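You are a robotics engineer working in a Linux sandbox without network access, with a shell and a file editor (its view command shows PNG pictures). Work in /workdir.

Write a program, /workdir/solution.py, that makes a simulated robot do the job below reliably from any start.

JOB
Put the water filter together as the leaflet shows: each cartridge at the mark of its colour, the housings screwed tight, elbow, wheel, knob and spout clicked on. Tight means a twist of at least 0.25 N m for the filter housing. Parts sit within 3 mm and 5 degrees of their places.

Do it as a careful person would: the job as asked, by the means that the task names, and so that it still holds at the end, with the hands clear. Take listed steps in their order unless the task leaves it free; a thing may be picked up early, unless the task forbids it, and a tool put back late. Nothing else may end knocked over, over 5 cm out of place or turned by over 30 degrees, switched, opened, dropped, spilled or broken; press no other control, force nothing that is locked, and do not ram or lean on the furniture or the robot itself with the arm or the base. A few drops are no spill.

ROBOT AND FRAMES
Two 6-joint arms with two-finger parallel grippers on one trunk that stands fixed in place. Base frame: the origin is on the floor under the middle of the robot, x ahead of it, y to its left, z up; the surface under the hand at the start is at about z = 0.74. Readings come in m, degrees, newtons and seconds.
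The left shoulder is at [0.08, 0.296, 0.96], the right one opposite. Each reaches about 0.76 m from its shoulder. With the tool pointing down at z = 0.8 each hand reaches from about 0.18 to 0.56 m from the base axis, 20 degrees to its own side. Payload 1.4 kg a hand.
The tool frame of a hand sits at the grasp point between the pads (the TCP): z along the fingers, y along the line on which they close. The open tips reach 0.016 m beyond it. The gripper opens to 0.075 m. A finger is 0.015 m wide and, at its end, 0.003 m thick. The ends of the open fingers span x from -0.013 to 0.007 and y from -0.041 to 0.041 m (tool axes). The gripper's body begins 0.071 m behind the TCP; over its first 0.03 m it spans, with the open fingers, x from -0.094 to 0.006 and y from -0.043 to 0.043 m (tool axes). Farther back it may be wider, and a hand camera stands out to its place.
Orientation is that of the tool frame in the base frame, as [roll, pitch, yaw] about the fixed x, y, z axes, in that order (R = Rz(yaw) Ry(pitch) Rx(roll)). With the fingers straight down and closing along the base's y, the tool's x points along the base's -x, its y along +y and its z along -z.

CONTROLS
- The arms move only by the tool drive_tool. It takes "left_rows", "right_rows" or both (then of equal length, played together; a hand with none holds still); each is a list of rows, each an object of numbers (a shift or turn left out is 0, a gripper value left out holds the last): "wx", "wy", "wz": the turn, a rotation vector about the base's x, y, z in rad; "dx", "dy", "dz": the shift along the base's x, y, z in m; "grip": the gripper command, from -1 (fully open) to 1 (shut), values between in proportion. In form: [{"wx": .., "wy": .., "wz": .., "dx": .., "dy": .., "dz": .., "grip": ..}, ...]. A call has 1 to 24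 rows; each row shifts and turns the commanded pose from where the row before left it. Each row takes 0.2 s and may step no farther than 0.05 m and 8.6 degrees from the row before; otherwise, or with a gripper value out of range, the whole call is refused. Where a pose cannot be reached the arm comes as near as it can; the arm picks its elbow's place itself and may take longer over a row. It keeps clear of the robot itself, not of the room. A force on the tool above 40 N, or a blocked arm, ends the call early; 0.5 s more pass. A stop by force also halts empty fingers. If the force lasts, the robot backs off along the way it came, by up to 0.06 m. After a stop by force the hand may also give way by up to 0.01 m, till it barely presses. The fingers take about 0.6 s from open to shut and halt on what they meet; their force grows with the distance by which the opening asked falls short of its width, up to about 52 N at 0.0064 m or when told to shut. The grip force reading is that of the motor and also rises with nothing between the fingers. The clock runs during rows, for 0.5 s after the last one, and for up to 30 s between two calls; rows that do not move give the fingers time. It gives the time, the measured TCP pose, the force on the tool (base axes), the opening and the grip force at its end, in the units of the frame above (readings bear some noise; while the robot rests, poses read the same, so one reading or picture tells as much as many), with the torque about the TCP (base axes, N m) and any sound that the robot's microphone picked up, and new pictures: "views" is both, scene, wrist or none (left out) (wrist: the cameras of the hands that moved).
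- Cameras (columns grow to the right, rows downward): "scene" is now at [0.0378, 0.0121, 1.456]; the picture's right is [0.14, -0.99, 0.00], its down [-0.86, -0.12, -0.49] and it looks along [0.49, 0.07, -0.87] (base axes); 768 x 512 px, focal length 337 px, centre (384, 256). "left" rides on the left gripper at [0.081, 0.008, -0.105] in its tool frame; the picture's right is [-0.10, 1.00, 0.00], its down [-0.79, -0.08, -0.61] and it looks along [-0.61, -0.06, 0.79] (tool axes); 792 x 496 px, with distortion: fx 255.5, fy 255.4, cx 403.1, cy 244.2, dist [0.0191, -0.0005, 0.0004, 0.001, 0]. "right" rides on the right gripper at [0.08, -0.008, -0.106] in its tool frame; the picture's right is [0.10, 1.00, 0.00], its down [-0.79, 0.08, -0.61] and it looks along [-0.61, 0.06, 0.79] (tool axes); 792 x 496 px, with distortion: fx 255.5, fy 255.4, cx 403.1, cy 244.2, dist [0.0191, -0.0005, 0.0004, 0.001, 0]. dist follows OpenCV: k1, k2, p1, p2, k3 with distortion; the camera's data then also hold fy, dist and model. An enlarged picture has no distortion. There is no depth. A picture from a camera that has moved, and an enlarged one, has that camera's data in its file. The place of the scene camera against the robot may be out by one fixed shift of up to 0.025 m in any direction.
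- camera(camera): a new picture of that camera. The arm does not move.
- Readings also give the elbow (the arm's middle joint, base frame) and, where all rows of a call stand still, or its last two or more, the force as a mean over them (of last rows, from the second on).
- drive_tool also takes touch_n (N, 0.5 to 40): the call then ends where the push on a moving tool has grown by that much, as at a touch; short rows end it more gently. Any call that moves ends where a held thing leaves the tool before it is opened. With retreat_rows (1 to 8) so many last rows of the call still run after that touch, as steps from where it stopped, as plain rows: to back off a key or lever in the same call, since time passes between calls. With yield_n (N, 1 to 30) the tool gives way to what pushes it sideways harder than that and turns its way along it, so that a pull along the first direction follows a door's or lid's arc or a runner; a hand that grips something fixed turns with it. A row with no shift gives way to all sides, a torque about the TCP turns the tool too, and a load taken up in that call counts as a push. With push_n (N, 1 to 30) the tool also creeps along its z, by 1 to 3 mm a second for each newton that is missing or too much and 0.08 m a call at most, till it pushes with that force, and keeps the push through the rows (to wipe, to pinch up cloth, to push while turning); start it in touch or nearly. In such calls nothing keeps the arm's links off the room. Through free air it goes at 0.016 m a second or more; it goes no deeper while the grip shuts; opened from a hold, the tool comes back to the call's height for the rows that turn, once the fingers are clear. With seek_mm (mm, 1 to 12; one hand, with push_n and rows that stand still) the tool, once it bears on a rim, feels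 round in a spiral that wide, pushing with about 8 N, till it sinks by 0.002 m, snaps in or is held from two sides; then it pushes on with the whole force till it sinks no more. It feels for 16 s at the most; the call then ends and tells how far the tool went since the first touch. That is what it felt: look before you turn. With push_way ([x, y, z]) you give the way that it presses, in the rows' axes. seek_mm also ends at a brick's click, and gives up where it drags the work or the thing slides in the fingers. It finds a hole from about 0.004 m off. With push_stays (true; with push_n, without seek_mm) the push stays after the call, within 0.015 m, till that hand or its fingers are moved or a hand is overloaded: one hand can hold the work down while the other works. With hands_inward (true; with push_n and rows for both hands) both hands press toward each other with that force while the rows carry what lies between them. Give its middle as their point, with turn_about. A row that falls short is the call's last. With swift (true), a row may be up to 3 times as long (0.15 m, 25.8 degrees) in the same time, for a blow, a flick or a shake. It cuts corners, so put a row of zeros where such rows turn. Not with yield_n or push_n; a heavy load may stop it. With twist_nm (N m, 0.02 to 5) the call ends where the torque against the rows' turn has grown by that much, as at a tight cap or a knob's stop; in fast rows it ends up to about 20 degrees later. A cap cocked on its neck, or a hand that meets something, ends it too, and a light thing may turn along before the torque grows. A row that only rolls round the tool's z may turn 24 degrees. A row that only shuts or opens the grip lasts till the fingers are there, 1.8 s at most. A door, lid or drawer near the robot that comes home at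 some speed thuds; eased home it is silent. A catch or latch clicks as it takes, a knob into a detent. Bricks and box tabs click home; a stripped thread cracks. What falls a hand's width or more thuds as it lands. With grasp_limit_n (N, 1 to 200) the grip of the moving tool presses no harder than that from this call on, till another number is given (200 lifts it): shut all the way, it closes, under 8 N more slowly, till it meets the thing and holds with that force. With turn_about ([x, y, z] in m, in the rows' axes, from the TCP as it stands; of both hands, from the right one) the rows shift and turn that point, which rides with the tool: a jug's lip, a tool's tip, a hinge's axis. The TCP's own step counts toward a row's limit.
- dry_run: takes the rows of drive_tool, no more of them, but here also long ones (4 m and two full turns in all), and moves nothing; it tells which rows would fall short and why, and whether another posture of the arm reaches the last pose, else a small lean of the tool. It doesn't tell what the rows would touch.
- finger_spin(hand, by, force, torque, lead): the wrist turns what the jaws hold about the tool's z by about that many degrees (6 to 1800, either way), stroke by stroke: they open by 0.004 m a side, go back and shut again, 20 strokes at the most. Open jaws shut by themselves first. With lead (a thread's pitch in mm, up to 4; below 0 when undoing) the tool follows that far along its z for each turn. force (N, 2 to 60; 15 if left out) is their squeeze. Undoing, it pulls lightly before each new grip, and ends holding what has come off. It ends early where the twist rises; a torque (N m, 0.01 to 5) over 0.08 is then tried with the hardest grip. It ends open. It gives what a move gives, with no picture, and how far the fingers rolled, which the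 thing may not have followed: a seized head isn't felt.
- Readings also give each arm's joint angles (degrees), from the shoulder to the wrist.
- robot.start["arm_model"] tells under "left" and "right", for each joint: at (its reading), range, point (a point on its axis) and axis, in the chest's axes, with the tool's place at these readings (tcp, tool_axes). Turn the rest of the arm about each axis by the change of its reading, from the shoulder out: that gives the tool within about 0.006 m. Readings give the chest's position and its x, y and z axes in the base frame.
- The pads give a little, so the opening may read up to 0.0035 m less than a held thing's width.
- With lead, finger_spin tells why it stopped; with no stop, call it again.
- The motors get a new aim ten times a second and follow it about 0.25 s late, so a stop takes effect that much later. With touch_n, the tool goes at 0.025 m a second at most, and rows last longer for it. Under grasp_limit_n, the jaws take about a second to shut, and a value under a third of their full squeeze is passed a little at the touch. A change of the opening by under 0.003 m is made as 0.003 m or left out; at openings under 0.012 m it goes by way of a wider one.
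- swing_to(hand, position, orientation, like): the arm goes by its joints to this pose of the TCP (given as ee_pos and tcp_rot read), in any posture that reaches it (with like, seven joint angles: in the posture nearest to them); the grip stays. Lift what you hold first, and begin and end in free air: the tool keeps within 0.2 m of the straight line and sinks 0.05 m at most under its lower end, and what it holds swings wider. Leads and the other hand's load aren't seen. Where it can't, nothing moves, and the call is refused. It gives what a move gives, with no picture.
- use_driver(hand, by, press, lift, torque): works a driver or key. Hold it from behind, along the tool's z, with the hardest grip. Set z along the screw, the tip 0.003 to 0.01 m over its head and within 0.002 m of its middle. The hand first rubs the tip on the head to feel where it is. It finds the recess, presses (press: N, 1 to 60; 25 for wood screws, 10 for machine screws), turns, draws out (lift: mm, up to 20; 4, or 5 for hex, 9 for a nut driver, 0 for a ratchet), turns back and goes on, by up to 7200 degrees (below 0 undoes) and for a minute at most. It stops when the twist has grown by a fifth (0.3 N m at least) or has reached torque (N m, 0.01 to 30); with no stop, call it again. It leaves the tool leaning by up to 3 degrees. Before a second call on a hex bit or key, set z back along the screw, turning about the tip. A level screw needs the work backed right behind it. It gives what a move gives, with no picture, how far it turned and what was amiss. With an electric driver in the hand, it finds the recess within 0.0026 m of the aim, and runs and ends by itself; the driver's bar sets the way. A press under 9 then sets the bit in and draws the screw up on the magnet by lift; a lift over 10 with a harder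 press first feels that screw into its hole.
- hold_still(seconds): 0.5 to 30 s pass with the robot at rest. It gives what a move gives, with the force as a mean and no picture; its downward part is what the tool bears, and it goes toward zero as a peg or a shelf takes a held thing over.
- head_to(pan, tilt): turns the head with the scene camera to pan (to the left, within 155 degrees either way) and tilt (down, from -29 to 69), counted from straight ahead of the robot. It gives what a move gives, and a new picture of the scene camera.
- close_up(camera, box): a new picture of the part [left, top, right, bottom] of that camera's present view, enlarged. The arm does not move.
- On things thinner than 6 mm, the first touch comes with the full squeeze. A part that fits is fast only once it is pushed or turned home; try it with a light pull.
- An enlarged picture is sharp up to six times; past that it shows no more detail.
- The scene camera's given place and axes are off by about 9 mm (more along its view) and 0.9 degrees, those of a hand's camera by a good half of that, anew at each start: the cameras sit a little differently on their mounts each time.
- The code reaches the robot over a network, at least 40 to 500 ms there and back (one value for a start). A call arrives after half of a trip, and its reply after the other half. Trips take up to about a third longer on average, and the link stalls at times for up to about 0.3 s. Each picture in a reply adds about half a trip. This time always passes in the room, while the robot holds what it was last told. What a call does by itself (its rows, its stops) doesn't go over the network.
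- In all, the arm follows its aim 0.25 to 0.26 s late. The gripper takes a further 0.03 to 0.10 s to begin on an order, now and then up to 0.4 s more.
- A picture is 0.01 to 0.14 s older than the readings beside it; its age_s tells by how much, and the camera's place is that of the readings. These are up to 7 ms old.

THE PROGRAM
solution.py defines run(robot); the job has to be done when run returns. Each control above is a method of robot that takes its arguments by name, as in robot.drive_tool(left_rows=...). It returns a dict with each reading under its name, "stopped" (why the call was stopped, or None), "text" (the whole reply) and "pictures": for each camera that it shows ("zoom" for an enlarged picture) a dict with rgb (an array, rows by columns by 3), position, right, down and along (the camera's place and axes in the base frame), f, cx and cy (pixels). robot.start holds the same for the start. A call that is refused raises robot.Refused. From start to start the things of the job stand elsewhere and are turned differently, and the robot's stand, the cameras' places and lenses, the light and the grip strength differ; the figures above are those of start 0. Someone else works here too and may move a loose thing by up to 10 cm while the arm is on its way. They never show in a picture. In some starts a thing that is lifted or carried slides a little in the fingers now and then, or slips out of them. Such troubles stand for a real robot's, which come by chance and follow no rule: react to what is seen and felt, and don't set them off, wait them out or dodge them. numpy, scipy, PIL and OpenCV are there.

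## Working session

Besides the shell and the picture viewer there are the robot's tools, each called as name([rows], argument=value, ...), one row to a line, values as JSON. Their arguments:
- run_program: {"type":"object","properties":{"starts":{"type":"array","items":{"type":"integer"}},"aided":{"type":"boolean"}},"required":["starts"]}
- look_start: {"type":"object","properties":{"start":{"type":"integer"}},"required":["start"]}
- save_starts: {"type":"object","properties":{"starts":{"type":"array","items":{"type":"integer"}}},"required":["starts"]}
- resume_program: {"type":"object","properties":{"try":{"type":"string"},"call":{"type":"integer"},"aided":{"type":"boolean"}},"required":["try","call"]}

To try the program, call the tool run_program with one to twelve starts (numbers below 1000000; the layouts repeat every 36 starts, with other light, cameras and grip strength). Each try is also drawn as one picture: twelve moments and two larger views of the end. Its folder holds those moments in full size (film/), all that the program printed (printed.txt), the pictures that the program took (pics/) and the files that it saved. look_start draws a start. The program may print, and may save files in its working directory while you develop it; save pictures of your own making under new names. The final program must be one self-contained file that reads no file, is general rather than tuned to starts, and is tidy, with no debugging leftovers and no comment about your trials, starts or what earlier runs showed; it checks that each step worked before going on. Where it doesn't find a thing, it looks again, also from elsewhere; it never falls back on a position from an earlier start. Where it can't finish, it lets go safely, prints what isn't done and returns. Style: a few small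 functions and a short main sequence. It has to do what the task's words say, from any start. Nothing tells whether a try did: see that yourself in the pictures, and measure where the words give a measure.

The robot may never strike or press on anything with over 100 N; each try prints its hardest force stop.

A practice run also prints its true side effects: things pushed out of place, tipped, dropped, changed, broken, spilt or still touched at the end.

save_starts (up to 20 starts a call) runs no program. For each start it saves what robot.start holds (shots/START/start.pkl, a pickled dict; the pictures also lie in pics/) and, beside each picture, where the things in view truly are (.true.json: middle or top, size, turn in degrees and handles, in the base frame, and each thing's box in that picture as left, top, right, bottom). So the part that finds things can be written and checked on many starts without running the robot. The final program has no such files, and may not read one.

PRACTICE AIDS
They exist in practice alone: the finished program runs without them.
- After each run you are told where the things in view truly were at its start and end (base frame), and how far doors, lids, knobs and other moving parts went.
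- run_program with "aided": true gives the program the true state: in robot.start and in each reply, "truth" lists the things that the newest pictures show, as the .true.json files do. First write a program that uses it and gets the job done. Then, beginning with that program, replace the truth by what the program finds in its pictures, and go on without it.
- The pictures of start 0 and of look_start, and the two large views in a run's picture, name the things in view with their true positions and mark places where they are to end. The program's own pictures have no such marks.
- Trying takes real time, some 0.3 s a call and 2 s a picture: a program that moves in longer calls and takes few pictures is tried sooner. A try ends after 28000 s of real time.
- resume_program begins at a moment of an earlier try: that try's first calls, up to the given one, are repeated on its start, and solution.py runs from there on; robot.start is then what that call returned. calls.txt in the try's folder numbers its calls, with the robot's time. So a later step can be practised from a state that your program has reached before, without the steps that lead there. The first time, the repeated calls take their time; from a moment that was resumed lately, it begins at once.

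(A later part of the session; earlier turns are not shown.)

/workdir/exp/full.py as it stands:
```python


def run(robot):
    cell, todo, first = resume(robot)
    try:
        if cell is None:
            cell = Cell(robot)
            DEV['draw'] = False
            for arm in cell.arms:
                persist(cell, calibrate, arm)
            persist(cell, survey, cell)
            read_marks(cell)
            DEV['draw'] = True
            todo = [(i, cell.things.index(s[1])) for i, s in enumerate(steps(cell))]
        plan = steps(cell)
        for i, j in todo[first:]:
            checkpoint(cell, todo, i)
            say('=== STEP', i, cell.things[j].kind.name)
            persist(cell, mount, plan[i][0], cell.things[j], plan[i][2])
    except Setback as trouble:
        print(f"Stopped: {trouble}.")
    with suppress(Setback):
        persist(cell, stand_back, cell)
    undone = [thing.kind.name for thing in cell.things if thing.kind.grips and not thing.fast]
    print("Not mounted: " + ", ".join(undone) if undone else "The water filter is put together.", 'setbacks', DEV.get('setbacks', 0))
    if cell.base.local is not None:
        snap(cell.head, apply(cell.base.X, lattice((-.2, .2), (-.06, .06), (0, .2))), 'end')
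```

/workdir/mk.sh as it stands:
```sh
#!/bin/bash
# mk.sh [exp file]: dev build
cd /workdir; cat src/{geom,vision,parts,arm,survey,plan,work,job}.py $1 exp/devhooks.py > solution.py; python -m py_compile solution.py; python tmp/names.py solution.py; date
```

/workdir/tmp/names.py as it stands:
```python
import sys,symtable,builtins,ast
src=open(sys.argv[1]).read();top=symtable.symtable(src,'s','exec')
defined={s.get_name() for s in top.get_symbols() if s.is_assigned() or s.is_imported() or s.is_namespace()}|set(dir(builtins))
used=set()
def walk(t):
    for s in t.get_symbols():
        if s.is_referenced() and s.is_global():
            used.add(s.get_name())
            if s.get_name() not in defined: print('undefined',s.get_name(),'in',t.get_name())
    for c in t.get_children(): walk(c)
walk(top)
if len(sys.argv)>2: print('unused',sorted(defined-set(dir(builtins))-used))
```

run_program(starts=[320,321,322,323,302,305,306,307,289,294,288,292])

```text
start 320: the program ran to its end; ended at 506 s after 445 calls; force stops 0; side effects: none; picture: runs/035_start320/film.png
truly, at the start (base frame, m): filter base middle [0.62, 0.054, 0.769], turned 84.0 degrees; sealing ring middle [0.469, 0.072, 0.756], turned -84.0 degrees; sediment cartridge middle [0.626, 0.365, 0.785], turned -110.0 degrees; sealing ring middle [0.478, -0.017, 0.756], turned -84.0 degrees; carbon cartridge middle [0.657, 0.471, 0.785], turned 108.0 degrees; sealing ring middle [0.487, -0.107, 0.756], turned -84.0 degrees; mineral cartridge middle [0.527, 0.335, 0.785], turned 100.0 degrees; filter housing middle [0.627, -0.212, 0.8], turned -77.0 degrees; filter housing middle [0.407, -0.329, 0.768], turned 169.0 degrees; filter housing middle [0.525, -0.353, 0.768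], turned 34.0 degrees; inlet elbow middle [0.491, 0.206, 0.749], turned 128.0 degrees; month wheel middle [0.481, 0.278, 0.746], turned -151.0 degrees; flow knob middle [0.336, -0.155, 0.751], turned -115.0 degrees; swan neck spout middle [0.73, -0.299, 0.829], turned 9.0 degrees; seal rest middle [0.478, -0.017, 0.747], turned -84.0 degrees
truly, at the end (base frame, m): filter base middle [0.62, 0.054, 0.769], turned 84.0 degrees; sealing ring middle [0.627, 0.124, 0.777], turned -111.0 degrees; sediment cartridge middle [0.626, 0.365, 0.785], turned -110.0 degrees; sealing ring middle [0.618, 0.039, 0.777], turned -111.0 degrees; carbon cartridge middle [0.657, 0.471, 0.785], turned 108.0 degrees; sealing ring middle [0.61, -0.045, 0.777], turned -68.0 degrees; mineral cartridge middle [0.527, 0.335, 0.785], turned 100.0 degrees; filter housing middle [0.627, -0.212, 0.8], turned -77.0 degrees; filter housing middle [0.407, -0.329, 0.768], turned 169.0 degrees; filter housing middle [0.525, -0.353, 0.768], turned 34.0 degrees; inlet elbow middle [0.491, 0.206, 0.749], turned 128.0 degrees; month wheel middle [0.481, 0.278, 0.746], turned -151.0 degrees; flow knob middle [0.336, -0.155, 0.751], turned -115.0 degrees; swan neck spout middle [0.73, -0.299, 0.829], turned 9.0 degrees
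[np.True_, np.True_, np.True_] setbacks 1

start 321: the program ran to its end; ended at 386 s after 287 calls; force stops 0; side effects: none; picture: runs/035_start321/film.png
truly, at the start (base frame, m): filter base middle [0.611, 0.028, 0.769], turned 87.0 degrees; sealing ring middle [0.478, 0.185, 0.756], turned -107.0 degrees; sediment cartridge middle [0.636, 0.266, 0.785], turned -95.0 degrees; sealing ring middle [0.452, 0.099, 0.756], turned -107.0 degrees; carbon cartridge middle [0.627, 0.409, 0.785], turned -48.0 degrees; sealing ring middle [0.426, 0.013, 0.756], turned -107.0 degrees; mineral cartridge middle [0.494, 0.464, 0.785], turned 47.0 degrees; filter housing middle [0.521, -0.257, 0.768], turned 107.0 degrees; filter housing middle [0.387, -0.28, 0.768], turned 26.0 degrees; filter housing middle [0.503, -0.441, 0.768], turned -155.0 degrees; inlet elbow middle [0.533, 0.336, 0.749], turned 35.0 degrees; month wheel middle [0.386, 0.312, 0.746], turned 145.0 degrees; flow knob middle [0.47, -0.099, 0.751], turned 9.0 degrees; swan neck spout middle [0.72, -0.301, 0.829], turned 32.0 degrees
truly, at the end (base frame, m): filter base middle [0.611, 0.028, 0.769], turned 87.0 degrees; sealing ring middle [0.615, 0.099, 0.777], turned -112.0 degrees; sediment cartridge middle [0.636, 0.266, 0.785], turned -95.0 degrees; sealing ring middle [0.61, 0.014, 0.777], turned -118.0 degrees; carbon cartridge middle [0.627, 0.409, 0.785], turned -48.0 degrees; sealing ring middle [0.606, -0.07, 0.777], turned -148.0 degrees; mineral cartridge middle [0.494, 0.464, 0.785], turned 47.0 degrees; filter housing middle [0.521, -0.257, 0.768], turned 107.0 degrees; filter housing middle [0.387, -0.28, 0.768], turned 26.0 degrees; filter housing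 middle [0.503, -0.441, 0.768], turned -155.0 degrees; inlet elbow middle [0.533, 0.336, 0.749], turned 35.0 degrees; month wheel middle [0.386, 0.312, 0.746], turned 145.0 degrees; flow knob middle [0.47, -0.099, 0.751], turned 9.0 degrees; swan neck spout middle [0.72, -0.301, 0.829], turned 32.0 degrees
[np.True_, np.True_, np.True_] setbacks 0

start 322: the program ran to its end; ended at 368 s after 310 calls; force stops 0; side effects: none; picture: runs/035_start322/film.png
truly, at the start (base frame, m): filter base middle [0.494, 0.079, 0.769], turned -87.0 degrees; sealing ring middle [0.285, 0.205, 0.756], turned -80.0 degrees; sediment cartridge middle [0.557, 0.333, 0.785], turned -157.0 degrees; sealing ring middle [0.302, 0.117, 0.756], turned -80.0 degrees; carbon cartridge middle [0.647, 0.38, 0.785], turned 109.0 degrees; sealing ring middle [0.318, 0.028, 0.756], turned -80.0 degrees; mineral cartridge middle [0.415, 0.419, 0.785], turned 154.0 degrees; filter housing middle [0.341, -0.168, 0.768], turned -23.0 degrees; filter housing middle [0.244, -0.296, 0.768], turned 151.0 degrees; filter housing middle [0.391, -0.393, 0.768], turned 85.0 degrees; inlet elbow middle [0.384, 0.345, 0.749], turned 120.0 degrees; month wheel middle [0.233, 0.344, 0.746], turned -35.0 degrees; flow knob middle [0.22, -0.197, 0.751], turned -116.0 degrees; swan neck spout middle [0.528, -0.229, 0.829], turned -10.0 degrees; seal rest middle [0.302, 0.117, 0.747], turned -80.0 degrees; spout block middle [0.535, -0.188, 0.757], turned -100.0 degrees
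truly, at the end (base frame, m): filter base middle [0.494, 0.079, 0.769], turned -87.0 degrees; sealing ring middle [0.489, 0.179, 0.777], turned -78.0 degrees; sediment cartridge middle [0.557, 0.333, 0.785], turned -157.0 degrees; sealing ring middle [0.492, 0.093, 0.777], turned -115.0 degrees; carbon cartridge middle [0.647, 0.38, 0.785], turned 109.0 degrees; sealing ring middle [0.497, 0.009, 0.777], turned -43.0 degrees; mineral cartridge middle [0.415, 0.419, 0.785], turned 154.0 degrees; filter housing middle [0.341, -0.168, 0.768], turned -23.0 degrees; filter housing middle [0.244, -0.296, 0.768], turned 151.0 degrees; filter housing middle [0.391, -0.393, 0.768], turned 85.0 degrees; inlet elbow middle [0.384, 0.345, 0.749], turned 120.0 degrees; month wheel middle [0.233, 0.344, 0.746], turned -35.0 degrees; flow knob middle [0.22, -0.197, 0.751], turned -116.0 degrees; swan neck spout middle [0.528, -0.229, 0.829], turned -10.0 degrees
[np.True_, np.True_, np.True_] setbacks 0

start 323: the program ran to its end; ended at 328 s after 286 calls; force stops 0; side effects: none; picture: runs/035_start323/film.png
truly, at the start (base frame, m): filter base middle [0.554, -0.049, 0.769], turned -89.0 degrees; sealing ring middle [0.365, 0.049, 0.756], turned -72.0 degrees; sediment cartridge middle [0.661, 0.184, 0.785], turned -179.0 degrees; sealing ring middle [0.394, -0.037, 0.756], turned -72.0 degrees; carbon cartridge middle [0.686, 0.285, 0.785], turned -91.0 degrees; sealing ring middle [0.422, -0.122, 0.756], turned -72.0 degrees; mineral cartridge middle [0.383, 0.278, 0.785], turned 8.0 degrees; filter housing middle [0.406, -0.31, 0.768], turned -82.0 degrees; filter housing middle [0.34, -0.453, 0.768], turned -37.0 degrees; filter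 housing middle [0.535, -0.493, 0.768], turned 9.0 degrees; inlet elbow middle [0.506, 0.209, 0.749], turned -59.0 degrees; month wheel middle [0.328, 0.184, 0.746], turned -67.0 degrees; flow knob middle [0.328, -0.228, 0.751], turned -99.0 degrees; swan neck spout middle [0.599, -0.352, 0.829], turned -4.0 degrees; seal rest middle [0.394, -0.037, 0.747], turned -72.0 degrees; spout block middle [0.602, -0.31, 0.757], turned -94.0 degrees
truly, at the end (base frame, m): filter base middle [0.554, -0.049, 0.769], turned -89.0 degrees; sealing ring middle [0.552, 0.051, 0.777], turned -45.0 degrees; sediment cartridge middle [0.661, 0.184, 0.785], turned -179.0 degrees; sealing ring middle [0.554, -0.036, 0.777], turned -55.0 degrees; carbon cartridge middle [0.686, 0.285, 0.785], turned -91.0 degrees; sealing ring middle [0.557, -0.119, 0.777], turned -63.0 degrees; mineral cartridge middle [0.383, 0.278, 0.785], turned 8.0 degrees; filter housing middle [0.406, -0.31, 0.768], turned -82.0 degrees; filter housing middle [0.34, -0.453, 0.768], turned -37.0 degrees; filter housing middle [0.535, -0.493, 0.768], turned 9.0 degrees; inlet elbow middle [0.506, 0.209, 0.749], turned -59.0 degrees; month wheel middle [0.328, 0.184, 0.746], turned -67.0 degrees; flow knob middle [0.328, -0.228, 0.751], turned -99.0 degrees; swan neck spout middle [0.599, -0.352, 0.829], turned -4.0 degrees
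[np.True_, np.True_, np.True_] setbacks 0

start 302: the program ran to its end; ended at 443 s after 378 calls; force stops 0; side effects: none; picture: runs/035_start302/film.png
truly, at the start (base frame, m): filter base middle [0.549, 0.043, 0.769], turned -96.0 degrees; sealing ring middle [0.372, 0.075, 0.756], turned -103.0 degrees; sediment cartridge middle [0.787, 0.171, 0.785], turned 37.0 degrees; sealing ring middle [0.352, -0.013, 0.756], turned -103.0 degrees; carbon cartridge middle [0.648, 0.344, 0.785], turned 33.0 degrees; sealing ring middle [0.332, -0.101, 0.756], turned -103.0 degrees; mineral cartridge middle [0.363, 0.373, 0.785], turned 62.0 degrees; filter housing middle [0.49, -0.253, 0.768], turned 140.0 degrees; filter housing middle [0.358, -0.393, 0.768], turned -61.0 degrees; filter housing middle [0.652, -0.456, 0.768], turned 79.0 degrees; inlet elbow middle [0.578, 0.337, 0.749], turned -17.0 degrees; month wheel middle [0.328, 0.196, 0.746], turned -31.0 degrees; flow knob middle [0.333, -0.199, 0.751], turned 71.0 degrees; swan neck spout middle [0.607, -0.326, 0.829], turned -1.0 degrees; seal rest middle [0.352, -0.013, 0.747], turned -103.0 degrees; spout block middle [0.607, -0.284, 0.757], turned -91.0 degrees
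truly, at the end (base frame, m): filter base middle [0.549, 0.043, 0.769], turned -96.0 degrees; sealing ring middle [0.561, 0.142, 0.777], turned -103.0 degrees; sediment cartridge middle [0.787, 0.171, 0.785], turned 37.0 degrees; sealing ring middle [0.55, 0.057, 0.777], turned -103.0 degrees; carbon cartridge middle [0.648, 0.344, 0.785], turned 33.0 degrees; sealing ring middle [0.541, -0.026, 0.777], turned -100.0 degrees; mineral cartridge middle [0.363, 0.373, 0.785], turned 62.0 degrees; filter housing middle [0.49, -0.253, 0.768], turned 140.0 degrees; filter housing middle [0.358, -0.393, 0.768], turned -61.0 degrees; filter housing middle [0.652, -0.456, 0.768], turned 79.0 degrees; inlet elbow middle [0.578, 0.337, 0.749], turned -17.0 degrees; month wheel middle [0.328, 0.196, 0.746], turned -31.0 degrees; flow knob middle [0.333, -0.199, 0.751], turned 71.0 degrees; swan neck spout middle [0.607, -0.326, 0.829], turned -1.0 degrees
[np.True_, np.True_, np.True_] setbacks 1

start 305: the program ran to its end; ended at 437 s after 357 calls; force stops 0; side effects: none; picture: runs/035_start305/film.png
truly, at the start (base frame, m): filter base middle [0.63, -0.011, 0.769], turned -81.0 degrees; sealing ring middle [0.444, 0.073, 0.756], turned -100.0 degrees; sediment cartridge middle [0.634, 0.27, 0.785], turned -59.0 degrees; sealing ring middle [0.428, -0.016, 0.756], turned -100.0 degrees; carbon cartridge middle [0.713, 0.322, 0.785], turned -177.0 degrees; sealing ring middle [0.412, -0.105, 0.756], turned -100.0 degrees; mineral cartridge middle [0.416, 0.316, 0.785], turned 138.0 degrees; filter housing middle [0.466, -0.293, 0.768], turned 100.0 degrees; filter housing middle [0.398, -0.443, 0.768], turned -67.0 degrees; filter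 housing middle [0.67, -0.472, 0.768], turned 48.0 degrees; inlet elbow middle [0.544, 0.326, 0.749], turned 108.0 degrees; month wheel middle [0.433, 0.195, 0.746], turned -147.0 degrees; flow knob middle [0.362, -0.3, 0.751], turned -29.0 degrees; swan neck spout middle [0.676, -0.339, 0.829], turned 26.0 degrees; seal rest middle [0.428, -0.016, 0.747], turned -100.0 degrees
truly, at the end (base frame, m): filter base middle [0.63, -0.011, 0.769], turned -81.0 degrees; sealing ring middle [0.613, 0.087, 0.777], turned -109.0 degrees; sediment cartridge middle [0.634, 0.27, 0.785], turned -59.0 degrees; sealing ring middle [0.628, 0.002, 0.777], turned -113.0 degrees; carbon cartridge middle [0.713, 0.322, 0.785], turned -177.0 degrees; sealing ring middle [0.641, -0.081, 0.777], turned -67.0 degrees; mineral cartridge middle [0.416, 0.316, 0.785], turned 138.0 degrees; filter housing middle [0.466, -0.293, 0.768], turned 100.0 degrees; filter housing middle [0.398, -0.443, 0.768], turned -67.0 degrees; filter housing middle [0.67, -0.472, 0.768], turned 48.0 degrees; inlet elbow middle [0.544, 0.326, 0.749], turned 108.0 degrees; month wheel middle [0.433, 0.195, 0.746], turned -147.0 degrees; flow knob middle [0.362, -0.3, 0.751], turned -29.0 degrees; swan neck spout middle [0.676, -0.339, 0.829], turned 26.0 degrees
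[np.True_, np.True_, np.True_] setbacks 1

start 306: the program ran to its end; ended at 470 s after 316 calls; force stops 0; side effects: none; picture: runs/035_start306/film.png
truly, at the start (base frame, m): filter base middle [0.575, 0.109, 0.769], turned -100.0 degrees; sealing ring middle [0.383, 0.15, 0.756], turned -92.0 degrees; sediment cartridge middle [0.709, 0.358, 0.785], turned 179.0 degrees; sealing ring middle [0.38, 0.06, 0.756], turned -92.0 degrees; carbon cartridge middle [0.757, 0.475, 0.785], turned -130.0 degrees; sealing ring middle [0.376, -0.03, 0.756], turned -92.0 degrees; mineral cartridge middle [0.553, 0.44, 0.785], turned 138.0 degrees; filter housing middle [0.549, -0.174, 0.768], turned -122.0 degrees; filter housing middle [0.349, -0.307, 0.768], turned -83.0 degrees; filter housing middle [0.53, -0.282, 0.768], turned 177.0 degrees; inlet elbow middle [0.375, 0.319, 0.749], turned -28.0 degrees; month wheel middle [0.535, 0.379, 0.746], turned -68.0 degrees; flow knob middle [0.417, -0.167, 0.751], turned 84.0 degrees; swan neck spout middle [0.645, -0.232, 0.829], turned 0.0 degrees; seal rest middle [0.38, 0.06, 0.747], turned -92.0 degrees; spout block middle [0.645, -0.19, 0.757], turned -90.0 degrees
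truly, at the end (base frame, m): filter base middle [0.575, 0.109, 0.769], turned -100.0 degrees; sealing ring middle [0.592, 0.206, 0.777], turned -97.0 degrees; sediment cartridge middle [0.709, 0.358, 0.785], turned 179.0 degrees; sealing ring middle [0.578, 0.123, 0.777], turned -106.0 degrees; carbon cartridge middle [0.757, 0.475, 0.785], turned -130.0 degrees; sealing ring middle [0.562, 0.041, 0.777], turned -107.0 degrees; mineral cartridge middle [0.553, 0.44, 0.785], turned 138.0 degrees; filter housing middle [0.549, -0.174, 0.768], turned -122.0 degrees; filter housing middle [0.349, -0.307, 0.768], turned -83.0 degrees; filter housing middle [0.53, -0.282, 0.768], turned 177.0 degrees; inlet elbow middle [0.375, 0.319, 0.749], turned -28.0 degrees; month wheel middle [0.535, 0.379, 0.746], turned -68.0 degrees; flow knob middle [0.417, -0.167, 0.751], turned 84.0 degrees; swan neck spout middle [0.645, -0.232, 0.829], turned 0.0 degrees
[np.True_, np.True_, np.True_] setbacks 1

start 307: the program ran to its end; ended at 357 s after 250 calls; force stops 0; side effects: none; picture: runs/035_start307/film.png
truly, at the start (base frame, m): filter base middle [0.512, -0.062, 0.769], turned -86.0 degrees; sealing ring middle [0.278, 0.03, 0.756], turned -87.0 degrees; sediment cartridge middle [0.681, 0.18, 0.785], turned 159.0 degrees; sealing ring middle [0.282, -0.059, 0.756], turned -87.0 degrees; carbon cartridge middle [0.63, 0.364, 0.785], turned 53.0 degrees; sealing ring middle [0.286, -0.149, 0.756], turned -87.0 degrees; mineral cartridge middle [0.459, 0.329, 0.785], turned 67.0 degrees; filter housing middle [0.411, -0.355, 0.768], turned -175.0 degrees; filter housing middle [0.31, -0.493, 0.768], turned -10.0 degrees; filter housing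 middle [0.442, -0.5, 0.768], turned 97.0 degrees; inlet elbow middle [0.409, 0.262, 0.749], turned -97.0 degrees; month wheel middle [0.28, 0.126, 0.746], turned 119.0 degrees; flow knob middle [0.351, -0.24, 0.751], turned -42.0 degrees; swan neck spout middle [0.545, -0.382, 0.829], turned -11.0 degrees; seal rest middle [0.282, -0.059, 0.747], turned -87.0 degrees; spout block middle [0.552, -0.341, 0.757], turned -101.0 degrees
truly, at the end (base frame, m): filter base middle [0.512, -0.062, 0.769], turned -86.0 degrees; sealing ring middle [0.505, 0.038, 0.777], turned -145.0 degrees; sediment cartridge middle [0.681, 0.18, 0.785], turned 159.0 degrees; sealing ring middle [0.511, -0.047, 0.777], turned -33.0 degrees; carbon cartridge middle [0.63, 0.364, 0.785], turned 53.0 degrees; sealing ring middle [0.515, -0.132, 0.777], turned -58.0 degrees; mineral cartridge middle [0.459, 0.329, 0.785], turned 67.0 degrees; filter housing middle [0.411, -0.355, 0.768], turned -175.0 degrees; filter housing middle [0.31, -0.493, 0.768], turned -10.0 degrees; filter housing middle [0.442, -0.5, 0.768], turned 97.0 degrees; inlet elbow middle [0.409, 0.262, 0.749], turned -97.0 degrees; month wheel middle [0.28, 0.126, 0.746], turned 119.0 degrees; flow knob middle [0.351, -0.24, 0.751], turned -42.0 degrees; swan neck spout middle [0.545, -0.382, 0.829], turned -11.0 degrees
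[np.True_, np.True_, np.True_] setbacks 0

start 289: the program ran to its end; ended at 478 s after 398 calls; force stops 0; side effects: none; picture: runs/035_start289/film.png
truly, at the start (base frame, m): filter base middle [0.595, 0.123, 0.769], turned 99.0 degrees; sealing ring middle [0.423, 0.207, 0.756], turned -94.0 degrees; sediment cartridge middle [0.402, 0.329, 0.785], turned 64.0 degrees; sealing ring middle [0.417, 0.117, 0.756], turned -94.0 degrees; carbon cartridge middle [0.606, 0.408, 0.785], turned -69.0 degrees; sealing ring middle [0.411, 0.027, 0.756], turned -94.0 degrees; mineral cartridge middle [0.359, 0.534, 0.785], turned 111.0 degrees; filter housing middle [0.419, -0.092, 0.768], turned -11.0 degrees; filter housing middle [0.314, -0.239, 0.768], turned 95.0 degrees; filter housing middle [0.465, -0.211, 0.768], turned 91.0 degrees; inlet elbow middle [0.357, 0.401, 0.749], turned 28.0 degrees; month wheel middle [0.319, 0.3, 0.746], turned -91.0 degrees; flow knob middle [0.319, 0.057, 0.751], turned 145.0 degrees; swan neck spout middle [0.586, -0.245, 0.829], turned 9.0 degrees; seal rest middle [0.417, 0.117, 0.747], turned -94.0 degrees; spout block middle [0.58, -0.204, 0.757], turned -81.0 degrees
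truly, at the end (base frame, m): filter base middle [0.595, 0.123, 0.769], turned 99.0 degrees; sealing ring middle [0.583, 0.193, 0.777], turned -97.0 degrees; sediment cartridge middle [0.402, 0.329, 0.785], turned 64.0 degrees; sealing ring middle [0.598, 0.107, 0.777], turned -106.0 degrees; carbon cartridge middle [0.606, 0.408, 0.785], turned -69.0 degrees; sealing ring middle [0.611, 0.023, 0.777], turned -107.0 degrees; mineral cartridge middle [0.359, 0.534, 0.785], turned 111.0 degrees; filter housing middle [0.419, -0.092, 0.768], turned -11.0 degrees; filter housing middle [0.314, -0.239, 0.768], turned 95.0 degrees; filter housing middle [0.465, -0.211, 0.768], turned 91.0 degrees; inlet elbow middle [0.357, 0.401, 0.749], turned 28.0 degrees; month wheel middle [0.319, 0.3, 0.746], turned -91.0 degrees; flow knob middle [0.319, 0.057, 0.751], turned 145.0 degrees; swan neck spout middle [0.586, -0.245, 0.829], turned 9.0 degrees
[np.True_, np.True_, np.True_] setbacks 1

start 294: the program ran to its end; ended at 317 s after 295 calls; force stops 0; side effects: none; picture: runs/035_start294/film.png
truly, at the start (base frame, m): filter base middle [0.567, 0.006, 0.769], turned 85.0 degrees; sealing ring middle [0.377, 0.051, 0.756], turned -85.0 degrees; sediment cartridge middle [0.733, 0.173, 0.785], turned -127.0 degrees; sealing ring middle [0.385, -0.039, 0.756], turned -85.0 degrees; carbon cartridge middle [0.684, 0.353, 0.785], turned 49.0 degrees; sealing ring middle [0.393, -0.129, 0.756], turned -85.0 degrees; mineral cartridge middle [0.462, 0.311, 0.785], turned -146.0 degrees; filter housing middle [0.647, -0.254, 0.8], turned -94.0 degrees; filter housing middle [0.363, -0.488, 0.768], turned -62.0 degrees; filter housing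 middle [0.469, -0.555, 0.768], turned 104.0 degrees; inlet elbow middle [0.59, 0.298, 0.749], turned 162.0 degrees; month wheel middle [0.406, 0.141, 0.746], turned 159.0 degrees; flow knob middle [0.361, -0.267, 0.751], turned -81.0 degrees; swan neck spout middle [0.63, -0.386, 0.829], turned 6.0 degrees; seal rest middle [0.385, -0.039, 0.747], turned -85.0 degrees; spout block middle [0.626, -0.344, 0.757], turned -84.0 degrees
truly, at the end (base frame, m): filter base middle [0.567, 0.006, 0.769], turned 85.0 degrees; sealing ring middle [0.573, 0.075, 0.777], turned -114.0 degrees; sediment cartridge middle [0.733, 0.173, 0.785], turned -127.0 degrees; sealing ring middle [0.566, -0.01, 0.777], turned -61.0 degrees; carbon cartridge middle [0.684, 0.353, 0.785], turned 49.0 degrees; sealing ring middle [0.557, -0.094, 0.777], turned -75.0 degrees; mineral cartridge middle [0.462, 0.311, 0.785], turned -146.0 degrees; filter housing middle [0.647, -0.254, 0.8], turned -94.0 degrees; filter housing middle [0.363, -0.488, 0.768], turned -62.0 degrees; filter housing middle [0.469, -0.555, 0.768], turned 104.0 degrees; inlet elbow middle [0.59, 0.298, 0.749], turned 162.0 degrees; month wheel middle [0.406, 0.141, 0.746], turned 159.0 degrees; flow knob middle [0.361, -0.267, 0.751], turned -81.0 degrees; swan neck spout middle [0.63, -0.386, 0.829], turned 6.0 degrees
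[np.True_, np.True_, np.True_] setbacks 0

start 288: the program ran to its end; ended at 327 s after 312 calls; force stops 0; side effects: none; picture: runs/035_start288/film.png
truly, at the start (base frame, m): filter base middle [0.539, 0.163, 0.769], turned -102.0 degrees; sealing ring middle [0.361, 0.283, 0.756], turned -88.0 degrees; sediment cartridge middle [0.681, 0.314, 0.785], turned 174.0 degrees; sealing ring middle [0.363, 0.193, 0.756], turned -88.0 degrees; carbon cartridge middle [0.542, 0.433, 0.785], turned 151.0 degrees; sealing ring middle [0.366, 0.103, 0.756], turned -88.0 degrees; mineral cartridge middle [0.385, 0.499, 0.785], turned 166.0 degrees; filter housing middle [0.453, -0.138, 0.768], turned -99.0 degrees; filter housing middle [0.311, -0.211, 0.768], turned -63.0 degrees; filter housing middle [0.504, -0.37, 0.768], turned -15.0 degrees; inlet elbow middle [0.411, 0.426, 0.749], turned 93.0 degrees; month wheel middle [0.277, 0.304, 0.746], turned 21.0 degrees; flow knob middle [0.357, -0.065, 0.751], turned -175.0 degrees; swan neck spout middle [0.587, -0.16, 0.829], turned 11.0 degrees; seal rest middle [0.363, 0.193, 0.747], turned -88.0 degrees; spout block middle [0.579, -0.118, 0.757], turned -79.0 degrees
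truly, at the end (base frame, m): filter base middle [0.539, 0.163, 0.769], turned -102.0 degrees; sealing ring middle [0.561, 0.261, 0.777], turned 0.0 degrees; sediment cartridge middle [0.681, 0.314, 0.785], turned 174.0 degrees; sealing ring middle [0.542, 0.177, 0.777], turned -6.0 degrees; carbon cartridge middle [0.542, 0.433, 0.785], turned 151.0 degrees; sealing ring middle [0.524, 0.095, 0.777], turned -140.0 degrees; mineral cartridge middle [0.385, 0.499, 0.785], turned 166.0 degrees; filter housing middle [0.453, -0.138, 0.768], turned -99.0 degrees; filter housing middle [0.311, -0.211, 0.768], turned -63.0 degrees; filter housing middle [0.504, -0.37, 0.768], turned -15.0 degrees; inlet elbow middle [0.411, 0.426, 0.749], turned 93.0 degrees; month wheel middle [0.277, 0.304, 0.746], turned 21.0 degrees; flow knob middle [0.357, -0.065, 0.751], turned -175.0 degrees; swan neck spout middle [0.587, -0.16, 0.829], turned 11.0 degrees
[np.True_, np.True_, np.True_] setbacks 0

start 292: the program ran to its end; ended at 383 s after 327 calls; force stops 0; side effects: none; picture: runs/035_start292/film.png
truly, at the start (base frame, m): filter base middle [0.487, 0.159, 0.769], turned -93.0 degrees; sealing ring middle [0.243, 0.209, 0.756], turned -92.0 degrees; sediment cartridge middle [0.465, 0.428, 0.785], turned -130.0 degrees; sealing ring middle [0.24, 0.119, 0.756], turned -92.0 degrees; carbon cartridge middle [0.364, 0.493, 0.785], turned 157.0 degrees; sealing ring middle [0.237, 0.029, 0.756], turned -92.0 degrees; mineral cartridge middle [0.366, 0.569, 0.785], turned -3.0 degrees; filter housing middle [0.368, -0.03, 0.8], turned -95.0 degrees; filter housing middle [0.271, -0.291, 0.768], turned -176.0 degrees; filter housing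 middle [0.275, -0.171, 0.768], turned 149.0 degrees; inlet elbow middle [0.349, 0.272, 0.749], turned -138.0 degrees; month wheel middle [0.324, 0.372, 0.746], turned -90.0 degrees; flow knob middle [0.293, -0.066, 0.751], turned -48.0 degrees; swan neck spout middle [0.548, -0.218, 0.829], turned 36.0 degrees; seal rest middle [0.24, 0.119, 0.747], turned -92.0 degrees; spout block middle [0.523, -0.184, 0.757], turned -54.0 degrees
truly, at the end (base frame, m): filter base middle [0.487, 0.159, 0.769], turned -93.0 degrees; sealing ring middle [0.493, 0.26, 0.777], turned -6.0 degrees; sediment cartridge middle [0.465, 0.428, 0.785], turned -130.0 degrees; sealing ring middle [0.488, 0.174, 0.777], turned 18.0 degrees; carbon cartridge middle [0.364, 0.493, 0.785], turned 157.0 degrees; sealing ring middle [0.482, 0.089, 0.777], turned 46.0 degrees; mineral cartridge middle [0.366, 0.569, 0.785], turned -3.0 degrees; filter housing middle [0.368, -0.03, 0.8], turned -95.0 degrees; filter housing middle [0.271, -0.291, 0.768], turned -176.0 degrees; filter housing middle [0.275, -0.171, 0.768], turned 149.0 degrees; inlet elbow middle [0.349, 0.272, 0.749], turned -138.0 degrees; month wheel middle [0.324, 0.372, 0.746], turned -90.0 degrees; flow knob middle [0.293, -0.066, 0.751], turned -48.0 degrees; swan neck spout middle [0.548, -0.218, 0.829], turned 36.0 degrees
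[np.True_, np.True_, np.True_] setbacks 0
```

```bash
cd /workdir && cat > tmp/t94.py <<'EOF'
import glob,re,sys
num=lambda s:[float(x) for x in re.findall(r'-?\d+\.?\d*',s)]
for d in sorted(glob.glob('runs/%s_start*'%sys.argv[1])):
    out=[]
    for l in open(d+'/log.txt'):
        if '=== STEP' in l and int(l.split()[4])>2: break
        if '=== STEP' in l: out.append('|')
        if ' miss ' in l: v=num(l.split('miss')[1]); out.append('m%.1f'%(v[0]**2+v[1]**2)**.5)
        if 'inspected' in l: v=num(l.split('inspected')[1]); out.append('(r%.1f z%.1f)'%((v[0]**2+v[1]**2)**.5,v[2]))
        if 'SETBACK' in l: out.append('S:'+l.split('SETBACK')[1][10:50].split("'")[0]+'@'+l.split()[0][1:])
    print(d[5:],' '.join(out))
EOF
python tmp/t94.py 035
```

```text
035_start288 | m3.7 (r2.2 z10.4) (r0.5 z8.4) (r0.8 z0.2) | m5.3 (r3.5 z10.5) (r1.2 z1.0) | m3.8 (r1.3 z10.4) (r0.3 z8.2) (r0.4 z1.0)
035_start289 | m2.4 (r1.0 z0.4) | m3.1 (r0.5 z8.7) (r0.9 z0.5) | m3.6 (r4.3 z11.1) (r6.7 z12.0) (r5.9 z12.0) (r7.0 z12.0) S:the ring hangs on its neck@319 (r5.6 z11.7) (r0.2 z9.5) (r0.4 z0.0)
035_start292 | m2.4 (r2.7 z10.8) (r0.3 z9.3) (r0.6 z0.1) | m4.2 (r3.3 z11.2) (r4.5 z12.4) (r1.3 z9.9) (r0.8 z0.2) | m3.4 (r2.6 z10.6) (r1.2 z0.2)
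035_start294 | m1.6 (r0.2 z9.1) (r0.6 z0.2) | m4.1 (r1.3 z0.7) | m4.1 (r2.1 z11.0) (r0.2 z8.9) (r0.3 z8.4) (r0.8 z0.2)
035_start302 | m5.1 (r4.5 z11.7) (r6.7 z12.1) (r6.6 z12.1) (r2.5 z11.3) S:the ring hangs on its neck@188 (r1.2 z0.4) | m2.2 (r0.9 z0.4) | m5.4 (r4.6 z11.2) (r6.5 z13.3) (r2.9 z11.2) (r0.8 z0.5)
035_start305 | m4.8 (r4.1 z11.8) (r0.4 z9.7) (r0.3 z9.4) (r0.2 z8.7) S:the ring hangs on its neck@186 (r0.9 z0.4) | m1.8 (r0.7 z0.5) | m5.5 (r5.0 z12.1) (r1.3 z10.5) (r1.0 z0.4)
035_start306 | m4.3 (r2.9 z11.2) (r4.4 z11.2) (r4.1 z12.9) (r2.2 z11.2) S:the ring hangs on its neck@186 (r1.1 z0.5) | m1.9 (r0.7 z0.6) | m2.6 (r1.1 z0.4)
035_start307 | m2.5 (r2.0 z10.8) (r1.1 z0.2) | m5.2 (r3.0 z11.2) (r0.8 z0.5) | m1.7 (r0.7 z0.0)
035_start320 | m4.7 (r3.9 z11.8) (r1.1 z0.2) | m2.6 (r0.9 z9.8) (r1.1 z0.5) | m5.0 (r4.6 z11.4) (r7.6 z12.1) (r7.0 z12.8) (r6.7 z16.5) S:the ring hangs on its neck@360 m2.1 (r1.1 z9.5) (r0.5 z8.1) (r0.5 z0.1)
035_start321 | m4.2 (r2.5 z10.8) (r1.0 z0.4) | m5.4 (r4.0 z11.2) (r0.4 z9.9) (r1.2 z0.4) | m2.5 (r1.3 z10.5) (r0.8 z0.4)
035_start322 | m2.0 (r1.0 z10.8) (r0.6 z0.1) | m4.1 (r3.7 z10.9) (r1.8 z1.1) | m2.0 (r1.1 z9.8) (r0.1 z8.8) (r0.1 z0.1)
035_start323 | m3.6 (r1.2 z9.9) (r0.6 z0.9) | m5.2 (r3.6 z11.2) (r4.0 z11.7) (r0.8 z9.8) (r1.2 z0.3) | m2.9 (r0.2 z0.3)
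```

```bash
cd /workdir && for d in runs/030_start* runs/032_start* runs/034_start*; do n=${d##*start}; echo "$d L$((n%36)) $(grep -c SETBACK $d/log.txt) $(cat $d/printed.txt | tr '\n' ' ' | cut -c1-150)"; done; for n in 239 240 244 245 247; do grep -h SETBACK runs/034_start$n/log.txt | cut -c1-220; done; cp -r src src_bak7; ./mk.sh exp/full.py
```

```text
runs/030_start216 L0 1 The water filter is put together. setbacks 1 
runs/030_start217 L1 0 The water filter is put together. setbacks 0 
runs/030_start218 L2 0 The water filter is put together. setbacks 0 
runs/030_start219 L3 0 The water filter is put together. setbacks 0 
runs/030_start220 L4 2 The water filter is put together. setbacks 2 
runs/030_start221 L5 7 Stopped: no hand gets at the spout. Not mounted: spout setbacks 7 
runs/030_start222 L6 0 The water filter is put together. setbacks 0 
runs/030_start223 L7 0 The water filter is put together. setbacks 0 
runs/030_start224 L8 8 Stopped: the spout is out of reach. Not mounted: spout setbacks 8 
runs/030_start225 L9 0 The water filter is put together. setbacks 0 
runs/032_start226 L10 0 The water filter is put together. setbacks 0 
runs/032_start227 L11 0 The water filter is put together. setbacks 0 
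runs/032_start228 L12 1 The water filter is put together. setbacks 1 
runs/032_start229 L13 0 The water filter is put together. setbacks 0 
runs/032_start230 L14 7 Stopped: the white cartridge is out of reach. Not mounted: housing, housing, housing, white cartridge, wheel, knob, spout, elbow setbacks 7 
runs/032_start231 L15 0 The water filter is put together. setbacks 0 
runs/032_start232 L16 0 The water filter is put together. setbacks 0 
runs/032_start233 L17 8 Stopped: the housing is out of reach. Not mounted: housing, wheel, knob, spout, elbow setbacks 8 
runs/032_start234 L18 7 Stopped: the black cartridge is out of reach. Not mounted: housing, housing, housing, white cartridge, black cartridge, wheel, knob, spout, elbow setb
runs/032_start235 L19 14 Stopped: there is nowhere to take the ring. Not mounted: ring, ring, housing, housing, housing, white cartridge, black cartridge, green cartridge, whe
runs/032_start236 L20 2 The water filter is put together. setbacks 2 
runs/032_start237 L21 6 The water filter is put together. setbacks 6 
runs/034_start238 L22 0 The water filter is put together. setbacks 0 
runs/034_start239 L23 1 The water filter is put together. setbacks 1 
runs/034_start240 L24 1 The water filter is put together. setbacks 1 
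runs/034_start241 L25 0 The water filter is put together. setbacks 0 
runs/034_start242 L26 0 The water filter is put together. setbacks 0 
runs/034_start243 L27 0 The water filter is put together. setbacks 0 
runs/034_start244 L28 2 The water filter is put together. setbacks 2 
runs/034_start245 L29 1 The water filter is put together. setbacks 1 
runs/034_start246 L30 0 The water filter is put together. setbacks 0 
runs/034_start247 L31 1 The water filter is put together. setbacks 1 
runs/034_start248 L32 7 Stopped: the ring is not where it was. Not mounted: ring, ring, housing, housing, housing, white cartridge, black cartridge, green cartridge, wheel, k
runs/034_start249 L33 7 Stopped: the ring hangs on its neck. Not mounted: ring, housing, housing, housing, white cartridge, black cartridge, green cartridge, wheel, knob, spo
[546 802s] SETBACK Setback('the right arm was stopped: stopped in row 12 (right hand): the held thing left the tool; the commanded pose is now the measured one') ['persist', 'mount', 'screw', 'stand', 'fetch', 'travel', 
[1046 1380s] SETBACK Setback('the knob is not where it was') ['persist', 'mount', 'plug', 'fetch', 'pick', 'take', 'approach', 'look']
[258 277s] SETBACK Setback('the left arm was stopped: stopped in row 6 (left hand): the held thing left the tool; the commanded pose is now the measured one') ['persist', 'mount', 'plug', 'fetch', 'pick', 'glide', 'follo
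[292 310s] SETBACK Setback('the left arm was stopped: stopped in row 6 (left hand): the held thing left the tool; the commanded pose is now the measured one') ['persist', 'mount', 'plug', 'fetch', 'pick', 'glide', 'follo
[472 482s] SETBACK Setback('the right arm was stopped: stopped in row 5 (right hand): the held thing left the tool; the commanded pose is now the measured one') ['persist', 'mount', 'screw', 'stand', 'fetch', 'pick', 'gl
[706 972s] SETBACK Setback('the housing is not where it was') ['persist', 'mount', 'screw', 'stand', 'fetch', 'pick', 'take', 'approach', 'look']
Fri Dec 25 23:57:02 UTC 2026
```

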